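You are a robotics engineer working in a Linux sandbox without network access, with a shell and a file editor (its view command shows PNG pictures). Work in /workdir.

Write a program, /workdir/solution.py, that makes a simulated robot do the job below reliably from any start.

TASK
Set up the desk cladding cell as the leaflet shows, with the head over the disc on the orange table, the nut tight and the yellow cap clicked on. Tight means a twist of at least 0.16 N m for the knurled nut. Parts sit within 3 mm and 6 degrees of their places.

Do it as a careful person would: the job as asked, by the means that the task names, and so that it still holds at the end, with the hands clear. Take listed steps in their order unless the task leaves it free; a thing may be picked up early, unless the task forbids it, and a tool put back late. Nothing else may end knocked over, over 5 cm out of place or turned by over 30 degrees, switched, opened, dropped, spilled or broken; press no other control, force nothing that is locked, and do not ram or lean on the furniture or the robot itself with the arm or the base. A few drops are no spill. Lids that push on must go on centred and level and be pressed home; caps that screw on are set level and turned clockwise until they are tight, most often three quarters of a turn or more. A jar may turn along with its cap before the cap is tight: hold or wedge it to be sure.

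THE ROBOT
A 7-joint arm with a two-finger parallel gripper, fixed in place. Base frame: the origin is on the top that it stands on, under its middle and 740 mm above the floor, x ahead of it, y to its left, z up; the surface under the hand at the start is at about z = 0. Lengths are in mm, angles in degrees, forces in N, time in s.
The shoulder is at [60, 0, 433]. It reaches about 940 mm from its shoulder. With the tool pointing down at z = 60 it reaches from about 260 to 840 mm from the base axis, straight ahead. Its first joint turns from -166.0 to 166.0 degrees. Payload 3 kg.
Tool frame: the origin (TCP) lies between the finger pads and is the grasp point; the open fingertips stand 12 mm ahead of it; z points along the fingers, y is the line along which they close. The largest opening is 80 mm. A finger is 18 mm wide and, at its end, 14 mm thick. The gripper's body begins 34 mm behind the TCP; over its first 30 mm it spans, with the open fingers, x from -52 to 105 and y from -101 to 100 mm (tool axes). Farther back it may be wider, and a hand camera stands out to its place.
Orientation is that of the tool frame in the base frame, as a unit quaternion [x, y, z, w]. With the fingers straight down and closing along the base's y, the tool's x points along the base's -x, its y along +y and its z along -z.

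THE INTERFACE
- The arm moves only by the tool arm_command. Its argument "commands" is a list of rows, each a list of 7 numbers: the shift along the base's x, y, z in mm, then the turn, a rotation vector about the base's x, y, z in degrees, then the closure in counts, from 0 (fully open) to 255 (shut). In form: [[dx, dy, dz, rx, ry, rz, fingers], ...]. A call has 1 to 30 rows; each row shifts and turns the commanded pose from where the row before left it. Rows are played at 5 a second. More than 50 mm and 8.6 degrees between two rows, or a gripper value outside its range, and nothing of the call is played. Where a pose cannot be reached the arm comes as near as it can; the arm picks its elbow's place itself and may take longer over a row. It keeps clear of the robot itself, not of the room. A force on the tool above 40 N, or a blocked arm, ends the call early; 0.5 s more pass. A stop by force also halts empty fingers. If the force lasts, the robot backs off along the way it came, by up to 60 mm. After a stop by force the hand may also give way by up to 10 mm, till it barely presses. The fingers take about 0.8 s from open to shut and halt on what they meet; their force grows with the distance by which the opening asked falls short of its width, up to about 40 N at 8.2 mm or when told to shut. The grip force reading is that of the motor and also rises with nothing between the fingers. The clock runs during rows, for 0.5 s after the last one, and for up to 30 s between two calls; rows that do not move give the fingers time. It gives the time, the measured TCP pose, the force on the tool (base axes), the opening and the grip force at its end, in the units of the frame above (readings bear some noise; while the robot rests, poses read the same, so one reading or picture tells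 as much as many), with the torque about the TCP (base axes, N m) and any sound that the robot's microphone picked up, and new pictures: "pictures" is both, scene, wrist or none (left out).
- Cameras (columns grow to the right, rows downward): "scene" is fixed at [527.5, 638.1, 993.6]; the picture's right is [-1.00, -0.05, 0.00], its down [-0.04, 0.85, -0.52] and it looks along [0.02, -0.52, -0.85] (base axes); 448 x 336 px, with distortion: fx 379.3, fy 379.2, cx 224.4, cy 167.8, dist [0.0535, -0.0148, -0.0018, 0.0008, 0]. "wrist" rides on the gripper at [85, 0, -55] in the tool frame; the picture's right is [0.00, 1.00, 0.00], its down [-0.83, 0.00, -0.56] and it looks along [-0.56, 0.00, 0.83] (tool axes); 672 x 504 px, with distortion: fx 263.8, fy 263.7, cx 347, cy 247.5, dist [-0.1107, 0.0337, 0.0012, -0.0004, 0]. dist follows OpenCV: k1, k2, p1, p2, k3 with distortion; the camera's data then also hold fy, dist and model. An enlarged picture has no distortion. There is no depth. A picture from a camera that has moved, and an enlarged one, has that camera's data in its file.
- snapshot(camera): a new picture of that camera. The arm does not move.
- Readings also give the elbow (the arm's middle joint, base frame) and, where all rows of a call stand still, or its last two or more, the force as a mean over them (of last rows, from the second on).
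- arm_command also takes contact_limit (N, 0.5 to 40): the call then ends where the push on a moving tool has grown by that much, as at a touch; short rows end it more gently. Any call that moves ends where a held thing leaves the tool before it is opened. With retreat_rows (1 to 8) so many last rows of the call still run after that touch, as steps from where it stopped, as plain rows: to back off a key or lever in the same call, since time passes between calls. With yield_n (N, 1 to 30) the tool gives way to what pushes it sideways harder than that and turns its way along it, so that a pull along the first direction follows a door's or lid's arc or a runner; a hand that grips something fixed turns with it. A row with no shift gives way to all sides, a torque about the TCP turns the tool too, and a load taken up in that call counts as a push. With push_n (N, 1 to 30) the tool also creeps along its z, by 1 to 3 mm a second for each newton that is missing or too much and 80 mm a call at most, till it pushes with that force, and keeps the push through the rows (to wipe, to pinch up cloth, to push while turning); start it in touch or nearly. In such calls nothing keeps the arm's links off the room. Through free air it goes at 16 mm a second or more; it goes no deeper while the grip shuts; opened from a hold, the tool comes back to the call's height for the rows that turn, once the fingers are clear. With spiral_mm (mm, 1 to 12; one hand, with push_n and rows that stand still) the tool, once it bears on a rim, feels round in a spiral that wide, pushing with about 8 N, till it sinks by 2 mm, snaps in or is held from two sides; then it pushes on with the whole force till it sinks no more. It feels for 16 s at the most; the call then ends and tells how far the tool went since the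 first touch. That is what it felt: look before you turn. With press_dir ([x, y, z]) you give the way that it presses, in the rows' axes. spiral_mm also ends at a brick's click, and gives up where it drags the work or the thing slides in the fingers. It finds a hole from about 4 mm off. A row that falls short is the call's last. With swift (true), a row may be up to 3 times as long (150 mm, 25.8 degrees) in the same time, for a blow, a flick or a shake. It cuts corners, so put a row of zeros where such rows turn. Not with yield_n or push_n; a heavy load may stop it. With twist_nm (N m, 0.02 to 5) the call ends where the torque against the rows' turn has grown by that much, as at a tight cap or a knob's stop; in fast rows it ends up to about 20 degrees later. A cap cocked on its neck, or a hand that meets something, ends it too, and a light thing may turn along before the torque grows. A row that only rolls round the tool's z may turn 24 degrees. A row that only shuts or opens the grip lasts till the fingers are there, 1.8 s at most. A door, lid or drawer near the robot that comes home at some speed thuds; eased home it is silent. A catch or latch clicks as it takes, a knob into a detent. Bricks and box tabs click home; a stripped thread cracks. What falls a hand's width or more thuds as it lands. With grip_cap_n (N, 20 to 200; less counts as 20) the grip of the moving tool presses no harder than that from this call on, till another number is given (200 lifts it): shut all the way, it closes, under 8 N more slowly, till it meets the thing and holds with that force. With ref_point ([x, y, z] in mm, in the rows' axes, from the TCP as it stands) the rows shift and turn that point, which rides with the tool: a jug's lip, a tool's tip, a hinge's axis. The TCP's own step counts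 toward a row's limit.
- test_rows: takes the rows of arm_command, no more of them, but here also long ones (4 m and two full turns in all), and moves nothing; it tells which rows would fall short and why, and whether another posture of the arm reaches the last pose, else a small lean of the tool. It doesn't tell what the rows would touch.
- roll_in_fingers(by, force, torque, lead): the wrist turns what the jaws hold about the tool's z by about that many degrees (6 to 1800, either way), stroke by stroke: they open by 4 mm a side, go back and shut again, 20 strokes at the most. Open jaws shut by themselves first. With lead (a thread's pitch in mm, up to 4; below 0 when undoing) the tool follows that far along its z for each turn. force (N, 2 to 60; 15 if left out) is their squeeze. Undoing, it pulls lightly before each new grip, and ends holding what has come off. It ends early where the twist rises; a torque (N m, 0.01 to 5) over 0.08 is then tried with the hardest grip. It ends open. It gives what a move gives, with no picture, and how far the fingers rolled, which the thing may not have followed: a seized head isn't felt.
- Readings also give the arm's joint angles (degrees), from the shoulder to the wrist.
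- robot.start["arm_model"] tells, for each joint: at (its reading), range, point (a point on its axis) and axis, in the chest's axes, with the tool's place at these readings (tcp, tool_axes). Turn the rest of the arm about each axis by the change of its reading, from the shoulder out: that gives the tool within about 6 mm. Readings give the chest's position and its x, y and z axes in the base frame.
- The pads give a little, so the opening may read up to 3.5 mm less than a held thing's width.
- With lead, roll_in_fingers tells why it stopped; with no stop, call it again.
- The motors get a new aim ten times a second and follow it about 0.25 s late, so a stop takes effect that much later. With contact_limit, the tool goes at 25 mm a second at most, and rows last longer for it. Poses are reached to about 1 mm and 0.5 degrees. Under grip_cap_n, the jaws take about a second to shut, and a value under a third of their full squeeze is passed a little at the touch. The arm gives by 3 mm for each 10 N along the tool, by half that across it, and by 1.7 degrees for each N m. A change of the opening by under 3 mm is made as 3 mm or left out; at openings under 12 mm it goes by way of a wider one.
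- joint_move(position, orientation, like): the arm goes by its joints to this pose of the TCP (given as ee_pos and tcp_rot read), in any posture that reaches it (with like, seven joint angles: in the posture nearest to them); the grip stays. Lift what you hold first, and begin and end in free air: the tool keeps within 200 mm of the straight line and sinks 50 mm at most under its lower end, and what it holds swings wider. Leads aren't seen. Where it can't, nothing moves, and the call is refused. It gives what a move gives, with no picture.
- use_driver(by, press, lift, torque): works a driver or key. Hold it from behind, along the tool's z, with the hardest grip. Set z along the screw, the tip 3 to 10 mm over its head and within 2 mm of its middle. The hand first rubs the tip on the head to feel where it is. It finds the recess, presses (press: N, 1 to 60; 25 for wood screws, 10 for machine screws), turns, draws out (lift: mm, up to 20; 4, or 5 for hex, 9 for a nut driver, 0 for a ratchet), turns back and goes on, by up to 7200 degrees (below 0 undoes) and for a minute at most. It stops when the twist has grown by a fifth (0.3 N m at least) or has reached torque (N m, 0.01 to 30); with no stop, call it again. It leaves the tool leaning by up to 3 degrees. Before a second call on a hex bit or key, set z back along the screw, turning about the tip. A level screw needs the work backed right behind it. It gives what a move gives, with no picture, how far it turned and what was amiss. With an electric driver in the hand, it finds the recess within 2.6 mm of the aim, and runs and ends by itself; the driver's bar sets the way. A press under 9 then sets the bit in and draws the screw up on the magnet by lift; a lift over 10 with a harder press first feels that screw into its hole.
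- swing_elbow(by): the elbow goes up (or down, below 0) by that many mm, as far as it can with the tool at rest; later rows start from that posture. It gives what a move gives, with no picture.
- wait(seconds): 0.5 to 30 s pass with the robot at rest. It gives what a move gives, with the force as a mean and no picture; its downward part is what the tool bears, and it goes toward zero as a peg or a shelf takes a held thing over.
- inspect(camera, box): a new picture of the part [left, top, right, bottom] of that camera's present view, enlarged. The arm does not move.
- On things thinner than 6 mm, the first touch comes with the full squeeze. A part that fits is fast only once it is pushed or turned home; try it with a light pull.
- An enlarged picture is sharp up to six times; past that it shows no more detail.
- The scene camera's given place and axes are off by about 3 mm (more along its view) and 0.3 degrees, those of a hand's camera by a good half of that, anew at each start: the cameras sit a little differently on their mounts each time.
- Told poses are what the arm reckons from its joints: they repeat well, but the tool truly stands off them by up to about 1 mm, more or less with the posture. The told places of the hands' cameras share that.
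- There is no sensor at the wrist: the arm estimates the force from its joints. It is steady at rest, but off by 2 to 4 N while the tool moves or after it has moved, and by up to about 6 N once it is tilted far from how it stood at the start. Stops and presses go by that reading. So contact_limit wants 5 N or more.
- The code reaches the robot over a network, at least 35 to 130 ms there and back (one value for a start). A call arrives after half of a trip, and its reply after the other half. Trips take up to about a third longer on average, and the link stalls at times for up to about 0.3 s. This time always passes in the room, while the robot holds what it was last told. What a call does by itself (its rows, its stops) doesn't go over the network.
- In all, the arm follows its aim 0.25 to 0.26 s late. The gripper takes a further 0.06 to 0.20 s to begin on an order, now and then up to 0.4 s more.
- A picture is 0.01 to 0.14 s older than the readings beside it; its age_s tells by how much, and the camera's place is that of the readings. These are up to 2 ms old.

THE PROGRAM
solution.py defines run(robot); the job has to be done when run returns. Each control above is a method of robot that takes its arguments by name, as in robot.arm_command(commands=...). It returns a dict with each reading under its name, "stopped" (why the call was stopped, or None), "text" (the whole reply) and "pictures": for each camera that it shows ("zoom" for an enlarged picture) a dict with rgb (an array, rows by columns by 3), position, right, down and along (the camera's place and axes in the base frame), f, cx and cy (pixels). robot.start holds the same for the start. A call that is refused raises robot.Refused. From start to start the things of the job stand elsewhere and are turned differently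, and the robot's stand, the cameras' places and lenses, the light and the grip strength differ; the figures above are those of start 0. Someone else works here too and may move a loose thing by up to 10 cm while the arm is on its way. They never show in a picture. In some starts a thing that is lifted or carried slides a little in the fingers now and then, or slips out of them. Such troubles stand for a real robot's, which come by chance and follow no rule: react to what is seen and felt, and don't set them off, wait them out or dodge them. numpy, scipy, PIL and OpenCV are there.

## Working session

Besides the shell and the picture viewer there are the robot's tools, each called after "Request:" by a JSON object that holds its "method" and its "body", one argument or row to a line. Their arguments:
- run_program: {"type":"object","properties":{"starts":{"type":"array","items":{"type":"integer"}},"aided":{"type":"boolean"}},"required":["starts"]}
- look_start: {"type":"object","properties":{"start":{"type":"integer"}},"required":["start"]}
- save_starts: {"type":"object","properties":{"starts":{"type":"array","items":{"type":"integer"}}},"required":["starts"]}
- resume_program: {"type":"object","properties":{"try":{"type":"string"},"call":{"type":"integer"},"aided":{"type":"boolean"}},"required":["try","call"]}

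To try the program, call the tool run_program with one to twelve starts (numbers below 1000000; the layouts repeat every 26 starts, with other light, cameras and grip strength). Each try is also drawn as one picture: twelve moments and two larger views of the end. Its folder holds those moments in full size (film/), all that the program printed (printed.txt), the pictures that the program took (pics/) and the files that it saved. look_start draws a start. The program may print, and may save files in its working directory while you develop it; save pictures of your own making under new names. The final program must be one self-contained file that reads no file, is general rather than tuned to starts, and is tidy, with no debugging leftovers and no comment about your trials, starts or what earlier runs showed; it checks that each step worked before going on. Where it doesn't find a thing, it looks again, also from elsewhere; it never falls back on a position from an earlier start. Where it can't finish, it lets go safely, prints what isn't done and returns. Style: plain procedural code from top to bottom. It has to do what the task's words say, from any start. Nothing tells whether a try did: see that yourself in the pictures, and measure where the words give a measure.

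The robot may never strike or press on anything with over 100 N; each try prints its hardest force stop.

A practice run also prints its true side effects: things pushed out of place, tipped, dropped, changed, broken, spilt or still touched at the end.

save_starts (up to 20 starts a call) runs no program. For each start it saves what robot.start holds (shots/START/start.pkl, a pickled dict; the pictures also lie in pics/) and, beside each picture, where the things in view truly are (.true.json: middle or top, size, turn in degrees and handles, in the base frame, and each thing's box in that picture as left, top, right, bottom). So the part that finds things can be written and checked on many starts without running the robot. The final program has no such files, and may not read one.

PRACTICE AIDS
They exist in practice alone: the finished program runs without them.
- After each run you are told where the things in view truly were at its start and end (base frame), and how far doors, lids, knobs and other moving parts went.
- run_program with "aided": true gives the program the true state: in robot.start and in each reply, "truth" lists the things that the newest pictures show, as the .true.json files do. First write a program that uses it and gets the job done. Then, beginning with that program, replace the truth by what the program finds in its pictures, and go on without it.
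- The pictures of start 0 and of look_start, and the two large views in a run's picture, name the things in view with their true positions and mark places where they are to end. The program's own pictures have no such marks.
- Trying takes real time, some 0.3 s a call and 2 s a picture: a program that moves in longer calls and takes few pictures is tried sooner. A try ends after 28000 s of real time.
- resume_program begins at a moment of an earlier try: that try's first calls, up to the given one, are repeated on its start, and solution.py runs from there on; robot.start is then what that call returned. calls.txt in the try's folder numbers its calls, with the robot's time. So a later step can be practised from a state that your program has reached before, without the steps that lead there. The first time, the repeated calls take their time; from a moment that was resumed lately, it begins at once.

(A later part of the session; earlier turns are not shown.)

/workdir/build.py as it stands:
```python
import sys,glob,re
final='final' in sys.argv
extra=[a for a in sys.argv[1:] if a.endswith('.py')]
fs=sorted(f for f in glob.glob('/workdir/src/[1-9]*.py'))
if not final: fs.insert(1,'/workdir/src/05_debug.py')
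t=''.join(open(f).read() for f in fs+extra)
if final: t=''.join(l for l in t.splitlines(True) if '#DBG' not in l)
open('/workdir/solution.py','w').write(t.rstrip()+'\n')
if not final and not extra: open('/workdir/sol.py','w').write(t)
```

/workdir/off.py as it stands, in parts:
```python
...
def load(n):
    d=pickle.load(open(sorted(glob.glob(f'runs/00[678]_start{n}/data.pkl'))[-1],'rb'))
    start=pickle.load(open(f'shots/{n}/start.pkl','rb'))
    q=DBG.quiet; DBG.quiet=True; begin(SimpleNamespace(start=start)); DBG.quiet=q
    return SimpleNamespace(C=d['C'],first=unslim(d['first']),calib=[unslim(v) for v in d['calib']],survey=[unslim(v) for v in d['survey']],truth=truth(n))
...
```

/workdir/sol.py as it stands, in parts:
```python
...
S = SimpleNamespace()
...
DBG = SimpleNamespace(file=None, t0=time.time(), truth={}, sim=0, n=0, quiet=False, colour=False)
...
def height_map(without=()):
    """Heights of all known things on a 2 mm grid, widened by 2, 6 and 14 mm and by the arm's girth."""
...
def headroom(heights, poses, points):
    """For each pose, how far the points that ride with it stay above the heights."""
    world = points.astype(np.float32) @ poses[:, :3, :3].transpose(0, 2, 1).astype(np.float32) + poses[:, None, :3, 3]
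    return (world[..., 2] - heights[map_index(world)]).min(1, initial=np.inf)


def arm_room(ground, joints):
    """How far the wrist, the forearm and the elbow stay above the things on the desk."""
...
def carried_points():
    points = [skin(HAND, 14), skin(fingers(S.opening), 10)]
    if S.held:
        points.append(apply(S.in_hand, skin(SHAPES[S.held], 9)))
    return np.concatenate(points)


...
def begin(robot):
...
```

```bash
cd /workdir && cat src/30_arm.py src/40_pictures.py
```

```text
# ---------------------------------------------------------------- the arm's joints

def learn_arm(start):
    model, origin, axes = start["arm_model"], np.array(start["chest position"]), np.array(start["chest axes"])
    S.rest = np.radians(model["at"])
    S.low, S.high = np.radians(np.array(model["range"]) + [4, -4]).T
    S.low[3] = np.radians(33)
    S.pivots, S.axes = np.array(model["point"]) @ axes + origin, unit(np.array(model["axis"]) @ axes)
    S.rest_tool = pose(np.array(model["tcp"]) @ axes + origin,
                       Rotation.from_matrix((np.array(model["tool_axes"]) @ axes).T).as_matrix())
    S.shoulder = S.pivots[0]


def forward(joints):
    """Tool poses, and the joints' pivots and axes, for rows of joint angles."""
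    n = len(joints)
    R, shift = np.tile(np.eye(3), (n, 1, 1)), np.zeros((n, 3))
    pivots, axes = np.empty((n, 7, 3)), np.empty((n, 7, 3))
    for j in range(7):
        pivots[:, j], axes[:, j] = R @ S.pivots[j] + shift, R @ S.axes[j]
        K, a = np.cross(np.eye(3), S.axes[j]), (joints[:, j] - S.rest[j])[:, None, None]
        R = R @ (np.eye(3) + np.sin(a) * K + (1 - np.cos(a)) * (K @ K))
        shift = pivots[:, j] - R @ S.pivots[j]
    T = np.tile(np.eye(4), (n, 1, 1))
    T[:, :3, :3], T[:, :3, 3] = R, shift
    return T @ S.rest_tool, pivots, axes


def inverse(tools, joints):
    """Joint angles near the given ones for each tool pose, and whether they reach it."""
    joints, left = np.clip(joints, S.low, S.high), np.arange(len(tools))
    for _ in range(25):
        T, pivots, axes = forward(joints[left])
        twist = Rotation.from_matrix(tools[left, :3, :3] @ T[:, :3, :3].transpose(0, 2, 1)).as_rotvec()
        error = np.concatenate([(tools[left, :3, 3] - T[:, :3, 3]) / 300, twist], 1)
        J = np.concatenate([np.cross(axes, T[:, None, :3, 3] - pivots) / 300, axes], 2)
        off = np.linalg.norm(error, axis=1) > 0.002
        left, error, J = left[off], error[off], J[off]
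        if not len(left):
            break
        for _ in range(2):
            step = (J @ np.linalg.solve(J.transpose(0, 2, 1) @ J + 5e-4 * np.eye(6), error[..., None]))[..., 0]
            J = J * ~((joints[left] <= S.low) & (step < 0) | (joints[left] >= S.high) & (step > 0))[..., None]
        joints[left] = np.clip(joints[left] + step / np.maximum(1, np.abs(step).max(1, keepdims=True) / 0.4), S.low, S.high)
    return joints, ~np.isin(np.arange(len(tools)), left)


def awkwardness(joints):
    room = np.degrees(np.minimum(joints - S.low, S.high - joints))
    return (1.2 * joints[..., 2] ** 2 + 0.4 * joints[..., 4] ** 2
            + (np.maximum(0, 1 - room / [15, 10, 15, 12, 15, 15, 25]) ** 2).sum(-1))


def postures(tools, ground, rise=0):
    """The easiest joint angles for each tool pose and their awkwardness, infinite where there are none.

    The tool must also be able to go straight up from there by the rise.
    """
    seeds = np.radians([[-1.2 * swung, 15, swung, 115, 0, 45, 0] for swung in (0, -45, 45)])
    tools = np.repeat(tools, len(seeds), 0)
    start, reach = np.tile(seeds, (len(tools) // len(seeds), 1)), tools[:, :2, 3] - S.shoulder[:2]
    start[:, 0] += np.arctan2(reach[:, 1], reach[:, 0])
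    spin = forward(start)[0][:, :3, :3].transpose(0, 2, 1) @ tools[:, :3, :3]
    roll, midway = np.arctan2(spin[:, 1, 0] - spin[:, 0, 1], spin[:, 0, 0] + spin[:, 1, 1]), (S.low[6] + S.high[6]) / 2
    start[:, 6] = (roll - midway + np.pi) % (2 * np.pi) + midway - np.pi
    joints, good = inverse(tools, start)
    good &= arm_room(ground, joints) > 0
    cost = np.full(len(tools), np.inf)
    if good.any():
        above, reached = inverse(lifted(tools[good], rise), joints[good])
        reached &= np.abs(above - joints[good]).max(1) < 0.7
        cost[good] = np.where(reached, np.maximum(awkwardness(joints[good]), awkwardness(above)), np.inf)
    best = len(seeds) * np.arange(len(tools) // len(seeds)) + cost.reshape(-1, len(seeds)).argmin(1)
    return joints[best], cost[best]


# ---------------------------------------------------------------- room to move

MAP_CORNER, MAP_SIZE = np.array([-700, -1100]), (960, 1104)


def grow(heights, cells):
    return cv2.dilate(heights, cv2.getStructuringElement(cv2.MORPH_ELLIPSE, (2 * cells + 1, 2 * cells + 1)))


def map_index(points, pitch=2):
    index = ((points[..., :2] - MAP_CORNER) / pitch).astype(int)
    return tuple(np.clip(index[..., k], 0, MAP_SIZE[k] * 2 // pitch - 1) for k in (0, 1))


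def height_map(without=()):
    """Heights of all known things on a 2 mm grid, widened by 2, 6 and 14 mm and by the arm's girth."""
    heights = np.zeros(MAP_SIZE, np.float32)
    for name, T in S.things.items():
        if name not in without and name != S.held:
            shape = WOBBLY_NOZZLE if name == "nozzle" and T[2, 2] > 0.9 and T[2, 3] < 10 else SHAPES[name]
            points = apply(T, skin(shape, 4 if name in ("stand", "leaflet") else 1.4))
            np.maximum.at(heights, map_index(points), points[:, 2])
    tight = grow(heights, 1)
    wide = grow(tight, 2)
    coarse = heights.reshape(MAP_SIZE[0] // 4, 4, -1, 4).max((1, 3))
    girth = np.max([grow(coarse, cells) + rise for cells, rise in ((8, 22), (7, 42), (5, 57), (3, 63))], 0)
    return SimpleNamespace(bare=heights, tight=tight, wide=wide, roomy=grow(wide, 4), girth=girth)


def headroom(heights, poses, points):
    """For each pose, how far the points that ride with it stay above the heights."""
    world = points.astype(np.float32) @ poses[:, :3, :3].transpose(0, 2, 1).astype(np.float32) + poses[:, None, :3, 3]
    return (world[..., 2] - heights[map_index(world)]).min(1, initial=np.inf)


def arm_room(ground, joints):
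    """How far the wrist, the forearm and the elbow stay above the things on the desk."""
    T, pivots, axes = forward(joints)
    wrist, side, back = pivots[:, 5], axes[:, 5], -axes[:, 4]
    balls = np.stack([T[:, :3, 3] - 205 * T[:, :3, 2], wrist, wrist + 70 * side, wrist + 60 * (side + back),
                      wrist + 50 * side + 130 * back, wrist + 25 * side + 200 * back, wrist + 270 * back, pivots[:, 3]], 1)
    own_base = np.linalg.norm(balls[..., :2] - S.shoulder[:2], axis=-1) < 230
    own_base[:, :5] = False
    return np.where(own_base, 99, balls[..., 2] - ground.girth[map_index(balls, 8)]).min(1)


def carried_points():
    points = [skin(HAND, 14), skin(fingers(S.opening), 10)]
    if S.held:
        points.append(apply(S.in_hand, skin(SHAPES[S.held], 9)))
    return np.concatenate(points)


# ---------------------------------------------------------------- moving

def note(reply):
    """Keeps the readings of a reply."""
    S.tool = pose(reply["ee_pos"], Rotation.from_quat(reply["tcp_rot"]).as_matrix())
    S.joints, S.opening, S.force = np.radians(reply["joint angles"]), reply["opening"], np.array(reply["force"])
    dbg_reply(reply)  #DBG
    return reply


def play(rows, **options):
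    """Plays rows, and keeps track of the pose that the arm is told to hold."""
    for first in range(0, len(rows), 30):
        batch = np.array(rows[first:first + 30], float)
        reply = note(S.robot.arm_command(commands=[[*row, S.closure] for row in batch.tolist()], **options))
        for row in batch:
            S.aim = about(S.aim[:3, 3], row) @ S.aim
        if reply["stopped"] or "push_n" in options or max(off_by(S.aim)) > 4:
            S.aim = S.tool
            break
    return reply


def steps_between(first, last, stride):
    step = np.concatenate([last[:3, 3] - first[:3, 3], rotation_between(first, last)])
    n = int(max(np.linalg.norm(step[:3]) / stride, np.linalg.norm(step[3:]) / 6)) + 1
    return [step / n] * n


def off_by(tool):
    return np.linalg.norm(tool[:3, 3] - S.tool[:3, 3]), np.linalg.norm(rotation_between(S.tool, tool))


def check_arrival(tool, reply):
    if S.held and S.opening < S.held_width - 1.5:
        raise Trouble(f"the {S.held} slipped out of the fingers")
    if reply["stopped"] or max(off_by(tool)) > 4:
        raise Trouble(f"the arm stopped {off_by(tool)[0]:.0f} mm short: {reply['stopped']}")


def line(*tools, stride=25, **options):
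    """Goes through the poses in straight lines."""
    rows = [row for first, last in zip((S.aim,) + tools, tools) for row in steps_between(first, last, stride)]
    check_arrival(tools[-1], play(rows, **options))


def set_jaws(opening):
    S.closure = int(round(255 * (1 - np.clip(opening, 0, 80) / 80.2)))
    return play([np.zeros(6)] * 2)


def by_joints(tool, joints):
    try:
        reply = S.robot.joint_move(position=tool[:3, 3].tolist(), like=np.degrees(joints).tolist(),
                                   orientation=Rotation.from_matrix(tool[:3, :3]).as_quat().tolist())
    except S.robot.Refused as refusal:
        raise Trouble(f"the arm can't go there: {refusal}")
    note(reply)
    S.aim = tool if max(off_by(tool)) < 2 else S.tool
    check_arrival(tool, reply)


def sweep(first, last):
    """Joint angles at short steps along the way between two postures."""
    return np.linspace(first, last, int(np.abs(last - first).max() / 0.03) + 2)


def ways_up(tool, joints, ground, points):
    """Poses from this one upward, each with its joint angles; they edge outward where the arm folds too far."""
    ways = [(tool, joints)]
    outward = unit((tool[:3, 3] - S.shoulder) * [1, 1, 0])
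    while tool[2, 3] < 430:
        options = np.array([pose(Z * 45 + outward * out) @ tool for out in (0, 20, 45, -20, -45)])
        reached_by, good = inverse(options, np.tile(joints, (len(options), 1)))
        good &= np.abs(reached_by - joints).max(1) < 0.5
        good[1:] &= headroom(ground.wide, lifted(options[1:], -35), points) > 0
        if not good.any():
            break
        tool, joints = options[good.argmax()], reached_by[good.argmax()]
        ways.append((tool, joints))
    return ways


def travel(tool, joints, ground):
    """Goes to a pose in free air: up, across by the joints as low as is clear, and down."""
    points = carried_points()
    ups, downs = ways_up(S.tool, S.joints, ground, points), ways_up(tool, joints, ground, points)
    for i, j in sorted(np.ndindex(len(ups), len(downs)), key=sum):
        path = sweep(ups[i][1], downs[j][1])
        poses = forward(path)[0]
        if arm_room(ground, path).min() > 5 and headroom(ground.roomy, poses, points).min() > 18:
            break
    else:
        raise Trouble("there is no clear way for the arm")
    log("travel", i, j, "to", tool[:3, 3], "q", np.degrees(joints).round())  #DBG
    if i:
        line(*[way[0] for way in ups[1:i + 1]])
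    length = np.linalg.norm(np.diff(poses[:, :3, 3], axis=0), axis=1).sum()
    for k in np.linspace(0, len(path) - 1, int(length / 350) + 2)[1:-1].astype(int):
        by_joints(poses[k], path[k])
    by_joints(*downs[j])
    if j:
        line(*[way[0] for way in downs[j - 1::-1]])
# ---------------------------------------------------------------- pictures

def make_view(picture, on_hand=True):
    told = pose(picture["position"], Rotation.from_matrix(
        np.stack([picture["right"], picture["down"], picture["along"]], 1)).as_matrix())
    rgb = np.asarray(picture["rgb"])
    view = SimpleNamespace(told=told, T=told @ nudge(S.mount_error) if on_hand else told, f=picture["f"],
                           centre=np.array([picture["cx"], picture["cy"]]), lens=picture.get("dist"), rgb=rgb,
                           soft=cv2.GaussianBlur(rgb.astype(np.float32) + 20, (0, 0), 0.8), in_front={}, mask=None)
    view.level = np.percentile(view.soft.mean(2), 75)
    if on_hand:
        view.tool = told @ np.linalg.inv(S.mount)
        view.in_front["hand"] = PALM + fingers(S.opening), view.tool
    return view


def project(view, points):
    local = unapply(view.T, points)
    flat = local[..., :2] / np.maximum(local[..., 2:], 1e-3)
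    if view.lens is not None:
        k1, k2, p1, p2 = view.lens[:4]
        x, y = flat[..., 0], flat[..., 1]
        r2 = np.minimum(x * x + y * y, 6)
        gain = 1 + k1 * r2 + k2 * r2 * r2
        flat = np.stack([x * gain + 2 * p1 * x * y + p2 * (r2 + 2 * x * x),
                         y * gain + p1 * (r2 + 2 * y * y) + 2 * p2 * x * y], -1)
    return view.centre + view.f * flat


def in_picture(view, pixels, border=3):
    return ((pixels > border) & (pixels < np.array(view.rgb.shape[1::-1]) - 1 - border)).all(-1)


def sample(image, pixels):
    """An image's values at any array of pixel places."""
    flat = pixels.reshape(-1, 2).astype(np.float32)
    grid = np.concatenate([flat, np.zeros((-len(flat) % 2048, 2), np.float32)]).reshape(-1, 2048, 2)
    values = cv2.remap(image, grid, None, cv2.INTER_LINEAR, borderMode=cv2.BORDER_REPLICATE)
    return values.reshape(grid.size // 2, -1)[:len(flat)].reshape(pixels.shape[:-1] + (-1,))


def picture_of(points=None, margin=0, camera="wrist"):
    """A new view, enlarged round the given points if there are any."""
    if points is None:
        picture = S.robot.snapshot(camera=camera)["pictures"][camera]
    else:
        whole = S.cameras[camera]
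        if camera == "wrist":
            whole.T = S.tool @ S.mount
        size = np.array(whole.rgb.shape[1::-1])
        pixels = np.clip(project(whole, points), 0, size)
        spare = margin * whole.f / np.linalg.norm(np.mean(points, 0) - whole.T[:3, 3])
        half = size / 2 * np.clip(((np.ptp(pixels, axis=0) + 2 * spare + 8) / size).max(), 1 / 6, 0.98)
        centre = np.clip((pixels.min(0) + pixels.max(0)) / 2, half, size - half)
        frame = np.concatenate([centre - half, centre + half]).round().astype(int).tolist()
        picture = S.robot.inspect(camera=camera, box=frame)["pictures"]["zoom"]
    view = make_view(picture, camera == "wrist")
    if S.held:
        view.in_front[S.held] = SHAPES[S.held], S.tool @ S.in_hand
    return view


def look_down(spot, height, ground):
    """Takes the hand's camera over a spot of the desk, or as near as the arm gets."""
    tools, costs = [], []
    inward = unit((S.shoulder - spot) * [1, 1, 0])
    for back in -160, -80, 0, 80, 160, 240, 320:
        eye = np.array([*spot[:2], height]) + back * inward
        for yaw in range(0, 360, 45):
            R = swing(-Z, unit(spot - eye)) @ turn(Z, yaw) @ turn(Y, 16) @ DOWN
            tools.append(pose(eye - R @ S.mount[:3, 3], R))
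            costs.append(abs(back) / 60)
    joints, effort = postures(np.array(tools), ground)
    cost = costs + effort + 0.3 * np.abs(joints - S.joints).max(1)
    cost[headroom(ground.roomy, np.array(tools), carried_points()) < 25] = np.inf
    if not np.isfinite(cost.min()):
        raise Trouble("the camera can't be taken there")
    travel(tools[cost.argmin()], joints[cost.argmin()], ground)


def overview():
    """A view, enlarged twice, of what lies ahead of the fingers."""
    width, height = S.cameras["wrist"].rgb.shape[1::-1]
    frame = [width // 4, height // 14, 3 * width // 4, height // 14 + height // 2]
    return make_view(S.robot.inspect(camera="wrist", box=frame)["pictures"]["zoom"])


def begin(robot):
    S.robot, S.held, S.closure, S.mount_error = robot, None, 0, np.zeros(6)
    S.things, S.seated = {"stand": pose()}, {}
    learn_arm(robot.start)
    note(robot.start)
    S.aim = S.tool
    S.cameras = {name: make_view(picture, False) for name, picture in robot.start["pictures"].items()}
    S.mount = np.linalg.inv(S.tool) @ S.cameras["wrist"].T
```

```bash
cd /workdir && cat src/50_fitting.py src/60_planning.py
```

```text
# ---------------------------------------------------------------- fitting solids to pictures

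def in_sight(view, name, points):
    """Which points lie in the picture with no other known thing in front of them."""
    eye = view.T[:3, 3]
    pixels = project(view, points)
    keep = in_picture(view, pixels)
    if view.mask is not None and keep.any():
        keep &= sample(view.mask, pixels)[:, 0] > 0.5
    others = {other: (SHAPES[other], T) for other, T in S.things.items() if other not in SHEETS + ["stand", S.held]}
    for other, (shape, T) in {**others, **view.in_front}.items():
        if other != name and keep.any():
            ray, offset = unit(points - eye), apply(T, middle(shape)) - eye
            near = keep & (np.linalg.norm(np.cross(ray, offset), axis=1) < radius(shape) + 1)
            keep[near] = ~hidden(shape, unapply(T, points[near]), unapply(T, eye))
    return keep


def edges_in_view(view, name, T):
    shape = SHAPES[name]
    points, directions = edges(shape, unapply(T, view.T[:3, 3]), np.clip(radius(shape) / 25, 1, 4))
    keep = in_sight(view, name, apply(T, points))
    return points[keep], directions[keep]


def edge_offsets(view, points, directions, reach):
    """For each edge point: the way across the edge, how far that way the picture's edge lies, and its clearness."""
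    across = unit(np.cross(points - view.T[:3, 3], directions))
    pitch = max(np.median(unapply(view.T, points)[:, 2]) / view.f, reach / 25, 0.12)
    reach = max(reach, 1.5 * pitch)
    steps = pitch * np.arange(-int(reach / pitch) - 2, int(reach / pitch) + 3)
    here = project(view, points)
    sideways, along = project(view, points + across) - here, project(view, points + directions * 1.5 * pitch) - here
    profile = sum(sample(view.soft, (here + k * along)[:, None] + steps[:, None] * sideways[:, None]) for k in (-1, 0, 1))
    slope = np.linalg.norm(profile[:, 2:] - profile[:, :-2], axis=2) / profile.mean((1, 2))[:, None]
    before, peak, after, steps = slope[:, :-2], slope[:, 1:-1], slope[:, 2:], steps[2:-2]
    score = (peak >= before) * (peak > after) * (peak > 0.045) * np.minimum(peak, 0.4) * np.exp(-3 * (steps / reach) ** 2)
    best = np.arange(len(points)), score.argmax(1)
    between = 0.5 * (before - after)[best] / (before - 2 * peak + after - 1e-6)[best]
    offset = steps[best[1]] + pitch * np.clip(between, -0.5, 0.5)
    return across, offset, (score[best] > 0) * np.minimum(peak[best] / 0.12, 1) / (1 + (2.5 * offset / reach) ** 2) ** 2


def levers(points, across, centre):
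    """How the edges move across themselves with a shift and with a turn, in degrees, about a centre."""
    return np.concatenate([across, np.radians(np.cross(points - centre, across))], 1)


def fit(name, guess, views, doubt, reach=4, axes=np.eye(3), slack=0.15, mount_doubt=0.001):
    """The pose T that best explains the views, with the share and the surplus length of edges that they confirm.

    doubt tells how far the guess may be off in shifts along, and turns about, the given axes. Each view's
    camera may be off by the slack, and all of them alike by mount_doubt; that error is given too.
    """
    frame = np.kron(np.eye(2), axes)
    camera_doubt = np.repeat([slack, slack / 10] * len(views) + [mount_doubt, mount_doubt / 10], 3)
    prior = block_diag(np.diag(camera_doubt ** -2.0), frame @ np.diag(np.asarray(doubt, float) ** -2) @ frame.T)
    centre, steps, T = apply(guess, middle(SHAPES[name])), np.zeros((len(views) + 2, 6)), guess
    views = [SimpleNamespace(**vars(view), first=view.T) for view in views]
    for k, reach in enumerate(np.geomspace(reach, 0.7, 9 if reach < 7 else 15)):
        if k % 3 == 0:
            outlines = [edges_in_view(view, name, T) for view in views]
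        normal, pull, shown = prior.copy(), -prior @ steps.ravel(), []
        for i, (view, (points, directions)) in enumerate(zip(views, outlines)):
            if len(points) > 20:
                world = apply(T, points)
                across, offset, weight = edge_offsets(view, world, directions @ T[:3, :3].T, reach)
                shown.append(np.sqrt(weight))
                J = np.zeros((len(points), len(steps), 6))
                J[:, i] = J[:, -2] = -levers(unapply(view.T, world), across @ view.T[:3, :3], 0)
                J[:, -1] = levers(world, across, centre + steps[-1, :3])
                J, weight = J.reshape(len(points), -1), 2 * weight / max(reach, 1)
                normal, pull = normal + J.T @ (J * weight[:, None]), pull + J.T @ (weight * offset)
        steps += np.linalg.solve(normal, pull).reshape(-1, 6)
        T = about(centre, steps[-1]) @ guess
        for view, step in zip(views, steps):
            view.T = view.first @ nudge(step + steps[-2])
    shown = np.concatenate(shown + [np.zeros(5)])
    return SimpleNamespace(T=T, share=shown.mean(), surplus=(shown - 0.45).sum(), mount_error=steps[-2])


def tint(values):
    """Redness and blueness of logarithmic colours."""
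    return values[..., 0] - values[..., 1], values[..., 2] - values[..., 1]


def colour_fits(name, T, views):
    """Whether the views show the part's colour where it would stand."""
    shape, colours = SHAPES[name], []
    surface = skin(shape, 4)[np.abs(distance(shape, skin(shape, 4))) < 0.2]
    for view in views:
        points = apply(T, surface[~hidden(shape, surface, unapply(T, view.T[:3, 3]))])
        points = points[in_sight(view, name, points)]
        if len(points):
            colours.append(np.log(sample(view.soft, project(view, points)) / view.level))
    if not colours:
        return False
    colour = np.median(np.concatenate(colours), 0)
    log("      colour", name, np.array([*tint(colour), colour.mean()])) if DBG.colour else 0  #DBG
    return all(low <= value <= high for value, (low, high) in zip([*tint(colour), colour.mean()], COLOURS[name]))


# ---------------------------------------------------------------- searching

def resting(name, rotation, spot=(0, 0)):
    """The pose of a part that lies on the desk, turned so, with its middle over a spot."""
    centre = rotation @ middle(SHAPES[name])
    return pose([spot[0] - centre[0], spot[1] - centre[1], -(skin(SHAPES[name], 2) @ rotation[2]).min()], rotation)


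def uncovered(view, without):
    """The view, with a mask of the pixels in which no known thing stands."""
    mask = np.pad(np.ones(np.subtract(view.rgb.shape[:2], 8), np.float32), 4)
    solids = {name: (SHAPES[name], T) for name, T in S.things.items() if name not in without}
    for shape, T in {**solids, **view.in_front}.values():
        for piece in shape:
            points = apply(T, skin((piece[:-1] + (False,),), 12))
            points = points[unapply(view.T, points)[:, 2] > 0.3 * np.linalg.norm(points - view.T[:3, 3], axis=1)]
            if len(points):
                cv2.fillConvexPoly(mask, cv2.convexHull(project(view, points).astype(np.int32)), 0)
    return SimpleNamespace(**{**vars(view), "mask": cv2.erode(mask, np.ones((7, 7)))})


def edge_map(views, places):
    """The edges that the views show on a level grid of places, as complex numbers."""
    total, weights = 0, 1e-6
    for view in views:
        pixels, rays = project(view, places), unit(view.T[:3, 3] - places)
        blur = 0.7 * view.f / (view.T[2, 3] - places[0, 0, 2])
        flat = np.log(sample(cv2.GaussianBlur(view.soft, (0, 0), blur), pixels))
        field = ((cv2.Scharr(flat, -1, 0, 1) - 1j * cv2.Scharr(flat, -1, 1, 0)) ** 2).sum(2) / 32 ** 2
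        weight = sample(view.mask, pixels)[..., 0] * (rays @ view.T[:3, 2] < 0) * rays[..., 2] ** 10
        total, weights = total + weight * field / (np.abs(field) + 0.06 ** 2), weights + weight
    return gaussian_filter(total / weights, 0.6).astype(np.complex64)


def likely_poses(name, stance, views, spot, spread):
    """Poses round a spot at which the upper edges of a thing in this stance match the views, the best first."""
    points, directions = edges(SHAPES[name], unapply(stance, Z * 1e5), 1.5)
    points, directions = apply(stance, points), directions @ stance[:3, :3].T
    height = np.percentile(points[:, 2], 55)
    keep = (np.abs(points[:, 2] - height) < 14) & (np.abs(directions[:, 2]) < 0.7)
    points, directions = points[keep] @ [1, 1j, 0], directions[keep] @ [1, 1j, 0]
    span = np.arange(-spread, spread, 2.0)
    places = np.stack(np.broadcast_arrays(spot[0] + span, spot[1] + span[:, None], height), -1)
    spectrum = fft2(edge_map(views, places))
    standing = name in ROUND and abs(stance[2, 2]) > 0.99
    yaws = np.linspace(0, 360, 1 if standing else 24 + int(np.abs(points).max()), endpoint=False)
    scores = []
    for spin in np.exp(1j * np.radians(yaws)):
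        pattern, at = np.zeros(spectrum.shape, np.complex64), np.round(points * spin / 2)
        np.add.at(pattern, (at.imag.astype(int), at.real.astype(int)), (directions * spin) ** 2 / len(points))
        scores.append(ifft2(spectrum * fft2(pattern).conj()).real)
    best, which = np.max(scores, 0), np.argmax(scores, 0)
    peaks = np.argwhere((best > 0.2) & (best == cv2.dilate(best, np.ones((7, 7)))))
    peaks = sorted(map(tuple, peaks), key=lambda peak: -best[peak])
    DBG.scores = [best[peak] for peak in peaks]  #DBG
    return [pose(places[peak] * [1, 1, 0], turn(Z, yaws[which[peak]])) @ stance for peak in peaks[:30]]


def clashes(name, T):
    points = apply(T, skin(SHAPES[name], 8))
    return any((distance(SHAPES[other], unapply(place, points)) < -1.5).mean() > 0.3
               for other, place in S.things.items() if other not in (name, S.held))


def search(name, views, spot, spread, floor=0, under=()):
    """The best fit of a part anywhere round a spot, or None. It may lie on the things named as under it."""
    found = []
    for rest in RESTS[name] + LEANING.get(name, []):
        masked = [uncovered(view, (name, *under, "holder" if rest == UPRIGHT else "")) for view in views]
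        guesses = likely_poses(name, lifted(resting(name, turn(rest, 1)), floor), masked, spot, spread)
        for T in islice((T for T in guesses if colour_fits(name, T, views) and not clashes(name, T)), 3):
            lean = 0.3 if rest == UPRIGHT else 5
            result = fit(name, T, masked, [8, 8, lean, lean, lean, 8], 5, slack=0.7)
            log("   cand", name, rest, apply(result.T, middle(SHAPES[name])), "tilt", round(angle(result.T[:3, 2], Z)), round(result.share, 2), round(result.surplus), np.array(DBG.scores[:3]))  #DBG
            if result.share > 0.45 and colour_fits(name, result.T, views):
                found.append(result)
        if rest == UPRIGHT and any(result.share > 0.52 for result in found):
            break
    return max(found, key=lambda result: result.surplus, default=None)


def find_leaflet(views):
    """Tries poses behind the holder for the one whose outline parts warm paper from what is round it."""
    shifts = np.stack(np.meshgrid(np.arange(130, 330, 6), np.arange(200, 480, 8), 0), -1).reshape(-1, 1, 3)
    foot, side = np.linspace(-200, 200, 20), np.linspace(10, 200, 8)
    best, guess = -np.inf, None
    for yaw in np.arange(-21, 22, 1.5):
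        lean, score = pose(rotation=turn(Z, yaw) @ turn(Y, 27)), 0
        rims = np.array([[(0, y, inset) for y in foot] + [(0, s * (210 - inset), z) for z in side for s in (-1, 1)]
                         for inset in (4, -5)])
        points = apply(S.things["cell"], apply(lean, rims)[:, None] + shifts)
        for view in views:
            pixels = project(view, points)
            inner, outer = np.log(sample(view.soft, pixels)) @ [1, 0, -0.6]
            score = score + (np.clip(inner - outer, -0.1, 0.1) * in_picture(view, pixels).all(0)).sum(1)
        if score.max() > best:
            best, guess = score.max(), S.things["cell"] @ pose(shifts[score.argmax(), 0]) @ lean
    return fit("leaflet", guess, views, [5, 5, 0.1, 0.1, 0.1, 1], slack=0.7).T


def orange_spot(view):
    """Where the largest orange patch of a view lies if it is the cell's table, or None."""
    redness, blueness = tint(np.log(view.soft))
    count, _, stats, centres = cv2.connectedComponentsWithStats(((redness > 0.4) & (blueness < -0.1)).astype(np.uint8))
    if count < 2:
        return None
    largest = 1 + stats[1:, cv2.CC_STAT_AREA].argmax()
    ray = view.T[:3, :3] @ [*((centres[largest] - view.centre) / view.f), 1]
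    depth = (44 - view.T[2, 3]) / min(ray[2], -0.1)
    return view.T[:3, 3] + ray * depth if stats[largest, cv2.CC_STAT_AREA] * (depth / view.f) ** 2 > 2500 else None


def find_cell(view):
    spot = orange_spot(view)
    guesses = [] if spot is None else likely_poses("cell", pose(), [uncovered(view, FIXED)], spot, 200)
    results = [fit("cell", T, [view], [9, 9, 0.3, 0.3, 0.3, 5], 6, slack=2) for T in guesses[:3]]
    log("cell", spot, [(round(r.share, 2), round(r.surplus)) for r in results], DBG.scores[:4])  #DBG
    return max((r for r in results if r.share > 0.5), key=lambda r: r.surplus, default=None)


# ---------------------------------------------------------------- choosing grasps

@lru_cache(None)
def grasps(name):
    """The tool poses in a part's frame that hold it, each with the jaws' width and a cost."""
    found, points = [], skin(SHAPES[name], 4)
    for x, y, z, spin, width, cost in GRIPS[name]:
        for lean in range(-170, 181, 10):
            tool = pose([x, y, z], turn(Z, spin) @ turn(Y, lean) @ DOWN) @ pose(-PAD * Z)
            if distance(HAND, unapply(tool, points)).min() > 4:
                found.append((tool, width, cost))
    return [np.array(column) for column in zip(*found)]


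def variants(name, T):
    """The poses of a part that look the same as this one."""
    spins = np.array([0] if name == "arm" else range(0, 360, 15) if name in ROUND else [0, 180])
    if name in ROUND and abs(T[2, 2]) < 0.98:
        spins = np.degrees(np.arctan2(T[2, 1], T[2, 0])) + np.array([0, 180])
    return np.array([T @ pose(rotation=turn(Z, spin)) for spin in spins])


def alike(name, T, near):
    """The variant of a part's pose that is turned most like another pose."""
    if name in ROUND:
        return pose(T[:3, 3], swing(near[:3, 2], T[:3, 2]) @ near[:3, :3])
    return min(variants(name, T), key=lambda other: np.linalg.norm(rotation_between(other, near)))


def seat_pose(seat):
    return S.things[seat.host] @ seat.at if seat.host else seat.at


def options_at(name, seat, ground):
    """For each grasp, the best way to stand at a seat with it: its cost, the part's pose, a drop, and joint angles."""
    holds, widths, _ = grasps(name)
    stands = variants(name, seat_pose(seat))
    if seat.depth == 0 and not (name in ROUND and abs(seat.at[2, 2]) > 0.98):
        centre = apply(seat.at, middle(SHAPES[name]))
        stands = np.concatenate([about(centre, [0, 0, 0, 0, 0, yaw]) @ stands for yaw in range(0, 360, 30)])
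    tools = stands[:, None] @ holds
    cost, drop, joints = np.full(tools.shape[:2], np.inf), np.zeros(tools.shape[:2]), np.zeros(tools.shape[:2] + (7,))
    downward = (tools[..., 2, 2] < -0.42) & (np.abs(tools[..., 2, 1]) < 0.15)
    if name == "nut" and seat is SEATS["nut"]:
        downward &= tools[..., 2, 2] < -0.995
    for width in set(widths):
        chosen = downward & (widths == width)
        jaws = np.concatenate([skin(fingers(width + room), 3) for room in (1, JAW_ROOM)])
        tight, wide = (np.minimum(headroom(heights, tools[chosen], jaws), headroom(heights, tools[chosen], skin(HAND, 7)) - 3)
                       for heights in (ground.tight, ground.wide))
        drop[chosen] = np.maximum(0, 1.4 - tight)
        cost[chosen] = np.where(drop[chosen] > seat.drop, np.inf, drop[chosen] / 10 + 1.2 * (wide < tight - 3) * (wide < 1))
    chosen = np.isfinite(cost)
    if chosen.any():
        joints[chosen], effort = postures(tools[chosen], ground, seat.depth + 30)
        lean = np.arccos(np.clip(-tools[chosen][:, 2, 2], -1, 1))
        cost[chosen] += effort + lean + 2 * lean ** 2
    best = cost.argmin(0), np.arange(len(holds))
    return SimpleNamespace(seat=seat, cost=cost[best], stand=stands[best[0]], drop=drop[best], joints=joints[best])


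def free_spot(ground):
    """A place on the desk with room round it, at an easy distance from the robot."""
    spots = apply(S.things["cell"], np.stack(np.meshgrid(range(-240, 121, 10), range(130, 561, 10), 0), -1).reshape(-1, 3))
    room = 2 * cv2.distanceTransform((ground.bare < 1).astype(np.uint8), cv2.DIST_L2, 5)[map_index(spots)]
    reach = np.linalg.norm(spots[:, :2] - S.shoulder[:2], axis=1)
    return spots[np.argmax(np.minimum(room, 125) - 0.35 * np.maximum(np.abs(reach - 520) - 50, 0))]


def stopovers(name, ground):
    """Seats at which a part can be put down, to be taken anew."""
    if name in SHEETS:
        return [seat for seat in IN_RACK if ground.tight[map_index(seat_pose(seat)[:3, 3])] < 40]
    spot = free_spot(ground)
    rests = [rest for rest in RESTS[name] if rest != ON_HEAD and (name, rest) != ("nozzle", UPRIGHT)]
    return [IN_TUBE] * (name == "nozzle") + [Seat(None, resting(name, turn(rest, 1), spot), 0, 0) for rest in rests]


def plan(name, seats, without=()):
    """The first move of the cheapest way to bring a part to one of the seats, or None."""
    ground, here = height_map((name, *without)), S.things[name]
    above = height_map([other for other in S.things if other not in LOOSE or other in (name, *without, *S.seated)])
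    points = apply(here, skin(SHAPES[name], 3))
    if name not in S.seated and (above.bare[map_index(points)] > points[:, 2].max() + 2).any():
        return None
    holds, widths, hold_costs = grasps(name)
    stops = [options_at(name, Seat(None, here, max(S.seated[name].depth, 30) if name in S.seated else 30, 0), ground)]
    stops += [options_at(name, seat, ground) for seat in seats]
    if min((stops[0].cost + stop.cost + hold_costs).min() for stop in stops[1:]) > REGRASP:
        stops += [options_at(name, seat, ground) for seat in stopovers(name, ground)]
    costs = np.array([stop.cost for stop in stops])
    moves = costs[:, None] + costs + hold_costs + REGRASP
    rest_of_way = np.array([np.inf] + [0] * len(seats) + [np.inf] * (len(stops) - len(seats) - 1))
    for _ in stops:
        rest_of_way[1:] = np.minimum(rest_of_way, (moves.min(2) + rest_of_way).min(1))[1:]
    total = moves[0] + rest_of_way[:, None]
    if not np.isfinite(total.min()):
        return None
    to, k = np.unravel_index(total.argmin(), total.shape)
    ends = [SimpleNamespace(seat=stop.seat, stand=stop.stand[k], drop=stop.drop[k], joints=stop.joints[k]) for stop in (stops[0], stops[to])]
    log("plan", name, "to", ends[1].seat.host, "final" if to <= len(seats) else "stopover", "cost", total.min() - REGRASP, stops[0].cost[k], stops[to].cost[k], "grip", apply(holds[k], PAD * Z), "leans", [round(angle(-Z, (e.stand @ holds[k])[:3, 2])) for e in ends], "drop", ends[1].drop)  #DBG
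    return SimpleNamespace(name=name, hold=holds[k], width=widths[k], source=ends[0], target=ends[1], ground=ground)
```

```bash
cd /workdir && cat e3.py && cat t4.py && cat off.py && cat flt.py && cat t5.py && ls start0/pics shots/0 shots/0/pics runs runs/008_start0 && cat mont.py
```

```text
def slim(v):
    d=dict(vars(v)); d.pop('log'); d['in_front']={k:(s,T) for k,(s,T) in v.in_front.items()}; return d
def run(robot):
    begin(robot)
    g=[t for t in robot.start['truth'] if 'guard' in t['name']][0]
    C=pose([*g['centre'][:2],0],turn(Z,g['yaw']))@pose([-15,172,0])
    for n in ('cell','rack','holder'): S.things[n]=C
    S.things['leaflet']=C@pose([218,320,0],turn(Y,27))
    for n,T in zip(['guard']+PANELS,RACK_SLOTS): S.things[n]=C@T
    ground=height_map()
    out={'C':C,'mount':S.mount,'survey':[],'calib':[]}
    try:
        look_down(C[:3,3],480,ground); out['first']=slim(picture_of())
        tools=[pose([*C[:2,3],300],turn(Z,y)@DOWN) for y in range(0,360,15)]
        q,c=postures(tools,ground); k=np.argmin(c+3*np.abs(q[:,6]-np.radians(-180)))
        travel(tools[k],q[k],ground)
        for i in range(4):
            if i: by_joints(S.tool@pose(rotation=turn(Z,90)),S.joints+np.radians(90)*np.eye(7)[6])
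            out['calib'].append(slim(picture_of(apply(C,skin(SHAPES['cell'],20)))))
        for x,y in ((80,-20),(80,200),(80,420),(-170,420),(-170,200),(-170,-20)):
            look_down(apply(C,[x,y,0]),480,ground); out['survey'].append(slim(overview()))
        T=lifted(S.tool,-60)
        for k in range(3):
            T=pose([5,3,-20])@T; line(T); log('settle0',off_by(T))
            for i in range(3): line(T); log('settle',off_by(T))
    except Trouble as e: log('TROUBLE',e)
    dump('data',out)
from off import *
for n in [int(a) for a in sys.argv[1:]]:
    start=pickle.load(open(f'shots/{n}/start.pkl','rb')); DBG.quiet=True; begin(SimpleNamespace(start=start)); DBG.quiet=False
    S.things=pickle.load(open(f'tmp/things{n}.pkl','rb')); print('== start',n)
    for k,s in zip(['guard']+PANELS,IN_RACK): S.seated[k]=s
    def bring(name,seats):
        for _ in range(5):
            m=plan(name,seats)
            if m is None:
                print('   NO PLAN',name)
                for o in LOOSE:
                    if o!=name and o not in S.seated and np.linalg.norm(S.things[o][:3,3]-S.things[name][:3,3])<170 and plan(name,seats,[o]):
                        print('   blocker',o); bring(o,stopovers(o,height_map([o]))[:1]); break
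                else:
                    S.things[name]=seat_pose(seats[0]); S.seated[name]=seats[0]; return
                continue
            S.things[name]=m.target.stand; S.seated.pop(name,0)
            if m.target.seat.host: S.seated[name]=m.target.seat
            if any(m.target.seat is s for s in seats): return
    for name in LOOSE+PANELS[:2]:
        if name in S.things: bring(name,[SEATS[name]])
    bring('guard',[IN_RACK[1]])
    for name in 'panel 3','guard': bring(name,[SEATS[name]])
import glob, json, pickle, time, sys
import sol
from sol import *
NAMES={'workpiece disc':'disc','small die block':'block','height collar':'collar','head arm':'arm','knurled nut':'nut','powder nozzle':'nozzle','head body':'body','lens barrel':'lens','yellow dust cap':'cap','gold spatter guard':'guard','leaflet':'leaflet'}
DBG.file=sys.stdout
def unslim(d):
    v=SimpleNamespace(**d); v.soft=cv2.GaussianBlur(v.rgb.astype(np.float32)+20,(0,0),0.8); v.level=np.percentile(v.soft.mean(2),75); v.mask=None; return v
def truth(n):
    out={}
    for cam in 'scene','wrist':
        j=json.load(open(f'shots/{n}/pics/000_{cam}.true.json'))
        for t in (j['things'] if isinstance(j,dict) else j):
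            if t['name'] in NAMES: out[NAMES[t['name']]]=t
    return out
def load(n):
    d=pickle.load(open(sorted(glob.glob(f'runs/00[678]_start{n}/data.pkl'))[-1],'rb'))
    start=pickle.load(open(f'shots/{n}/start.pkl','rb'))
    q=DBG.quiet; DBG.quiet=True; begin(SimpleNamespace(start=start)); DBG.quiet=q
    return SimpleNamespace(C=d['C'],first=unslim(d['first']),calib=[unslim(v) for v in d['calib']],survey=[unslim(v) for v in d['survey']],truth=truth(n))
def draw(view,items,scale=1):
    im=cv2.resize(view.rgb[...,::-1].copy(),None,fx=scale,fy=scale,interpolation=cv2.INTER_CUBIC)
    for name,T in items.items():
        if name=='stand': continue
        P,_=edges_in_view(view,name,T)
        for u,v in np.round((project(view,apply(T,P))+.5)*scale-.5).astype(int): im[v,u]=(0,255,0); im[min(v+1,im.shape[0]-1),u]=(255,0,255)
    return im
STARTS=[0,1,2,3,4,5,7,8,9,10,12,15,17]
def prep(n):
    d=load(n); S.things['cell']=d.C
    r=fit('cell',d.C,d.calib,[20,20,.3,.3,.3,5],12,mount_doubt=2.5); C=r.T; S.mount_error=r.mount_error
    C=pose([*C[:2,3],0],turn(Z,np.degrees(np.arctan2(C[1,0],C[0,0]))))
    for k in 'cell','plate','rack','holder': S.things[k]=C
    for k,T in zip(['guard']+PANELS,RACK_SLOTS): S.things[k]=C@T
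    for v in d.survey+[d.first]: v.T=v.told@nudge(S.mount_error)
    d.C=C; return d
def true_pose(name,t):
    R=turn(Z,t['yaw'])@turn(X,t['tilt'])
    return pose(np.array(t['centre'])-R@middle(SHAPES[name]),R)

import sys,re
for l in sys.stdin:
    l=re.sub(r'^\[.*?r\] ','',l.rstrip()); m=re.search(r'cost (\S+)',l)
    if m and float(m[1])<2.6 and 'stopover' not in l: continue
    print(re.sub(r'\s+',' ',l.replace('plan ','').replace(' final','').replace(' drop 0.0','')))
from off import *
import mont
ims=[]
for n,name in [(3,'arm'),(8,'arm'),(12,'arm'),(4,'nozzle'),(8,'nozzle'),(13,'cap'),(15,'nut'),(18,'cap')]:
    start=pickle.load(open(f'shots/{n}/start.pkl','rb')); DBG.quiet=True; begin(SimpleNamespace(start=start))
    S.things=pickle.load(open(f'tmp/things{n}.pkl','rb')); C=S.things['cell']; c=unapply(C,apply(S.things[name],middle(SHAPES[name])))
    u,v=np.meshgrid(np.arange(-120,120,.5),np.arange(120,-120,-.5)); h=np.zeros(u.shape); col=np.zeros(u.shape+(3,),np.uint8)+255
    for k,T in S.things.items():
        P=unapply(C,apply(T,skin(SHAPES[k],.45 if k in LOOSE+['holder','plate','cell'] else 3))); P=P[np.argsort(P[:,2])]
        i=np.round((120-(P[:,1]-c[1]))*2).astype(int); j=np.round((P[:,0]-c[0]+120)*2).astype(int); ok=(i>=0)&(i<480)&(j>=0)&(j<480)
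        i,j,z=i[ok],j[ok],P[ok,2]; up=z>=h[i,j]; i,j,z=i[up],j[up],z[up]; h[i,j]=z
        col[i,j]=cv2.applyColorMap(np.clip(z*2.5,0,255).astype(np.uint8)[:,None],cv2.COLORMAP_JET)[:,0] if len(z) else 0
    s=unit(unapply(C,S.shoulder)-c); cv2.arrowedLine(col,(240,240),(int(240+150*s[0]),int(240-150*s[1])),(0,0,0),1)
    cv2.putText(col,f'{n} {name} d={np.linalg.norm((apply(C,c)-S.shoulder)[:2]):.0f}',(5,15),0,.6,(0,0,0),1); col[:,0]=0; col[0]=0; ims.append(col)
    print(n,name,c.round(1),(np.linalg.inv(C)@S.things[name])[:3,:3].round(2).tolist())
mont.mont(ims,'tmp/m.png',4)
runs:
002_start1
003_start1
004_start1
005_start1
006_start0
006_start4
006_start5
006_start8
007_start1
007_start10
007_start12
007_start13
007_start15
007_start17
007_start2
007_start3
007_start7
007_start9
008_start0

runs/008_start0:
calls.txt
film
film.png
log.txt
pics
printed.txt
solution.py

shots/0:
pics
start.pkl

shots/0/pics:
000_scene.json
000_scene.png
000_scene.true.json
000_wrist.json
000_wrist.png
000_wrist.true.json

start0/pics:
000_scene.json
000_scene.png
000_wrist.json
000_wrist.png
import sys, cv2, numpy as np
def mont(files, out, cols=3, scale=1.0, label=True):
    ims=[cv2.imread(f) if isinstance(f,str) else f for f in files]
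    ims=[cv2.resize(i,None,fx=scale,fy=scale,interpolation=cv2.INTER_CUBIC if scale>1 else cv2.INTER_AREA) for i in ims]
    h=max(i.shape[0] for i in ims); w=max(i.shape[1] for i in ims)
    rows=(len(ims)+cols-1)//cols
    M=np.zeros((rows*h,cols*w,3),np.uint8)
    for k,i in enumerate(ims):
        y,x=(k//cols)*h,(k%cols)*w
        M[y:y+i.shape[0],x:x+i.shape[1]]=i
        if label and isinstance(files[k],str): cv2.putText(M,'/'.join(files[k].split('/')[-3:]),(x+2,y+12),cv2.FONT_HERSHEY_SIMPLEX,0.4,(255,255,0),1)
    cv2.imwrite(out,M)
if __name__=='__main__':
    mont(sys.argv[4:],sys.argv[1],int(sys.argv[2]),float(sys.argv[3]))
```

View /workdir/start0/pics/000_scene.png

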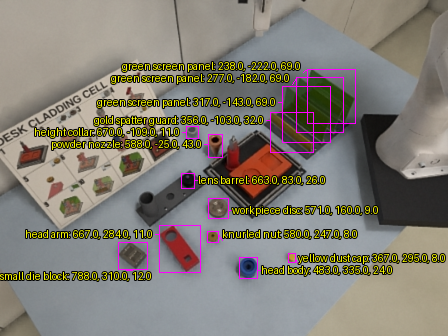

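```bash
cd /workdir && cat > t7.py <<'EOF'
from off import *
for n in range(20):
    start=pickle.load(open(f'shots/{n}/start.pkl','rb')); DBG.quiet=True; begin(SimpleNamespace(start=start))
    g=height_map(); 
    print(n,S.tool[:3,3],np.degrees(S.joints).round(),arm_room(g,S.joints[None]),headroom(g.roomy,S.tool[None],carried_points()))
print(start.keys())
EOF
python3 build.py && python3 t7.py; python3 mont.py tmp/m.png 2 1.5 shots/13/pics/000_scene.png shots/13/pics/000_wrist.png
```

```text
0 [ 483.7 -152.7  410.3] [ -2. -16. -17. 139.  -6.  57. -16.] [99.] [398.17]
1 [324.8 441.5 365.8] [ 58.  -1.   1. 130.   0.  51.  59.] [99.] [353.8]
2 [ 397.5 -277.5  417.8] [  5. -25. -42. 140. -19.  60. -24.] [99.] [405.78]
3 [ 464.2 -282.1  333.6] [-35.  -2.  -0. 136.   0.  45. -35.] [99.] [321.6]
4 [348.8 381.6 360.9] [ 50.  -7.   3. 137.   0.  49.  53.] [99.] [348.79]
5 [115.3 388.4 319.6] [ 78. -17.   4. 155.   2.  42.  81.] [99.] [307.6]
6 [ 400.7 -238.6  414.2] [-10. -24. -23. 144. -11.  58. -26.] [99.] [402.2]
7 [506.6 199.1 408.6] [ 20.  -8.   4. 132.   1.  57.  24.] [99.] [396.6]
8 [184.9 351.8 328.8] [ 70. -22.   1. 158.   0.  44.  70.] [99.] [316.8]
9 [  8.9 443.1 346.1] [ 58. -13.  38. 144.  11.  47.  88.] [99.] [334.1]
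10 [482.  -59.3 326.9] [  4. -12. -12. 149.  -4.  43.  -5.] [99.] [314.9]
11 [424.9 234.1 397.3] [ 31. -17.   2. 143.   1.  55.  32.] [99.] [385.3]
12 [447.8 110.7 311.5] [ 13. -14.   3. 154.   1.  40.  15.] [99.] [299.5]
13 [-93.9 476.  384.2] [ 45. -10.  62. 132.  11.  54. 100.] [-333.82] [372.07]
14 [312.  240.8 374.2] [ 41. -32.   3. 158.   2.  53.  42.] [99.] [362.2]
15 [441.9 343.3 324.7] [ 42.   2.   0. 133.   0.  45.  42.] [99.] [312.7]
16 [476.8  91.3 368.2] [ 11. -16.   2. 146.   1.  50.  12.] [99.] [356.18]
17 [486.8 194.  321.3] [ 22.  -4.   2. 141.   0.  43.  24.] [99.] [309.3]
18 [532.   35.7 401.5] [  2. -11.   3. 135.   1.  55.   4.] [99.] [389.5]
19 [321.8 457.4 349.9] [ 60.   2.   0. 129.   0.  49.  60.] [99.] [337.9]
dict_keys(['stopped', 'text', 'time', 'ee_pos', 'tcp_rot', 'force', 'moment', 'opening', 'grip_force', 'joint angles', 'elbow', 'chest position', 'chest axes', 'pictures', 'arm_model'])
```

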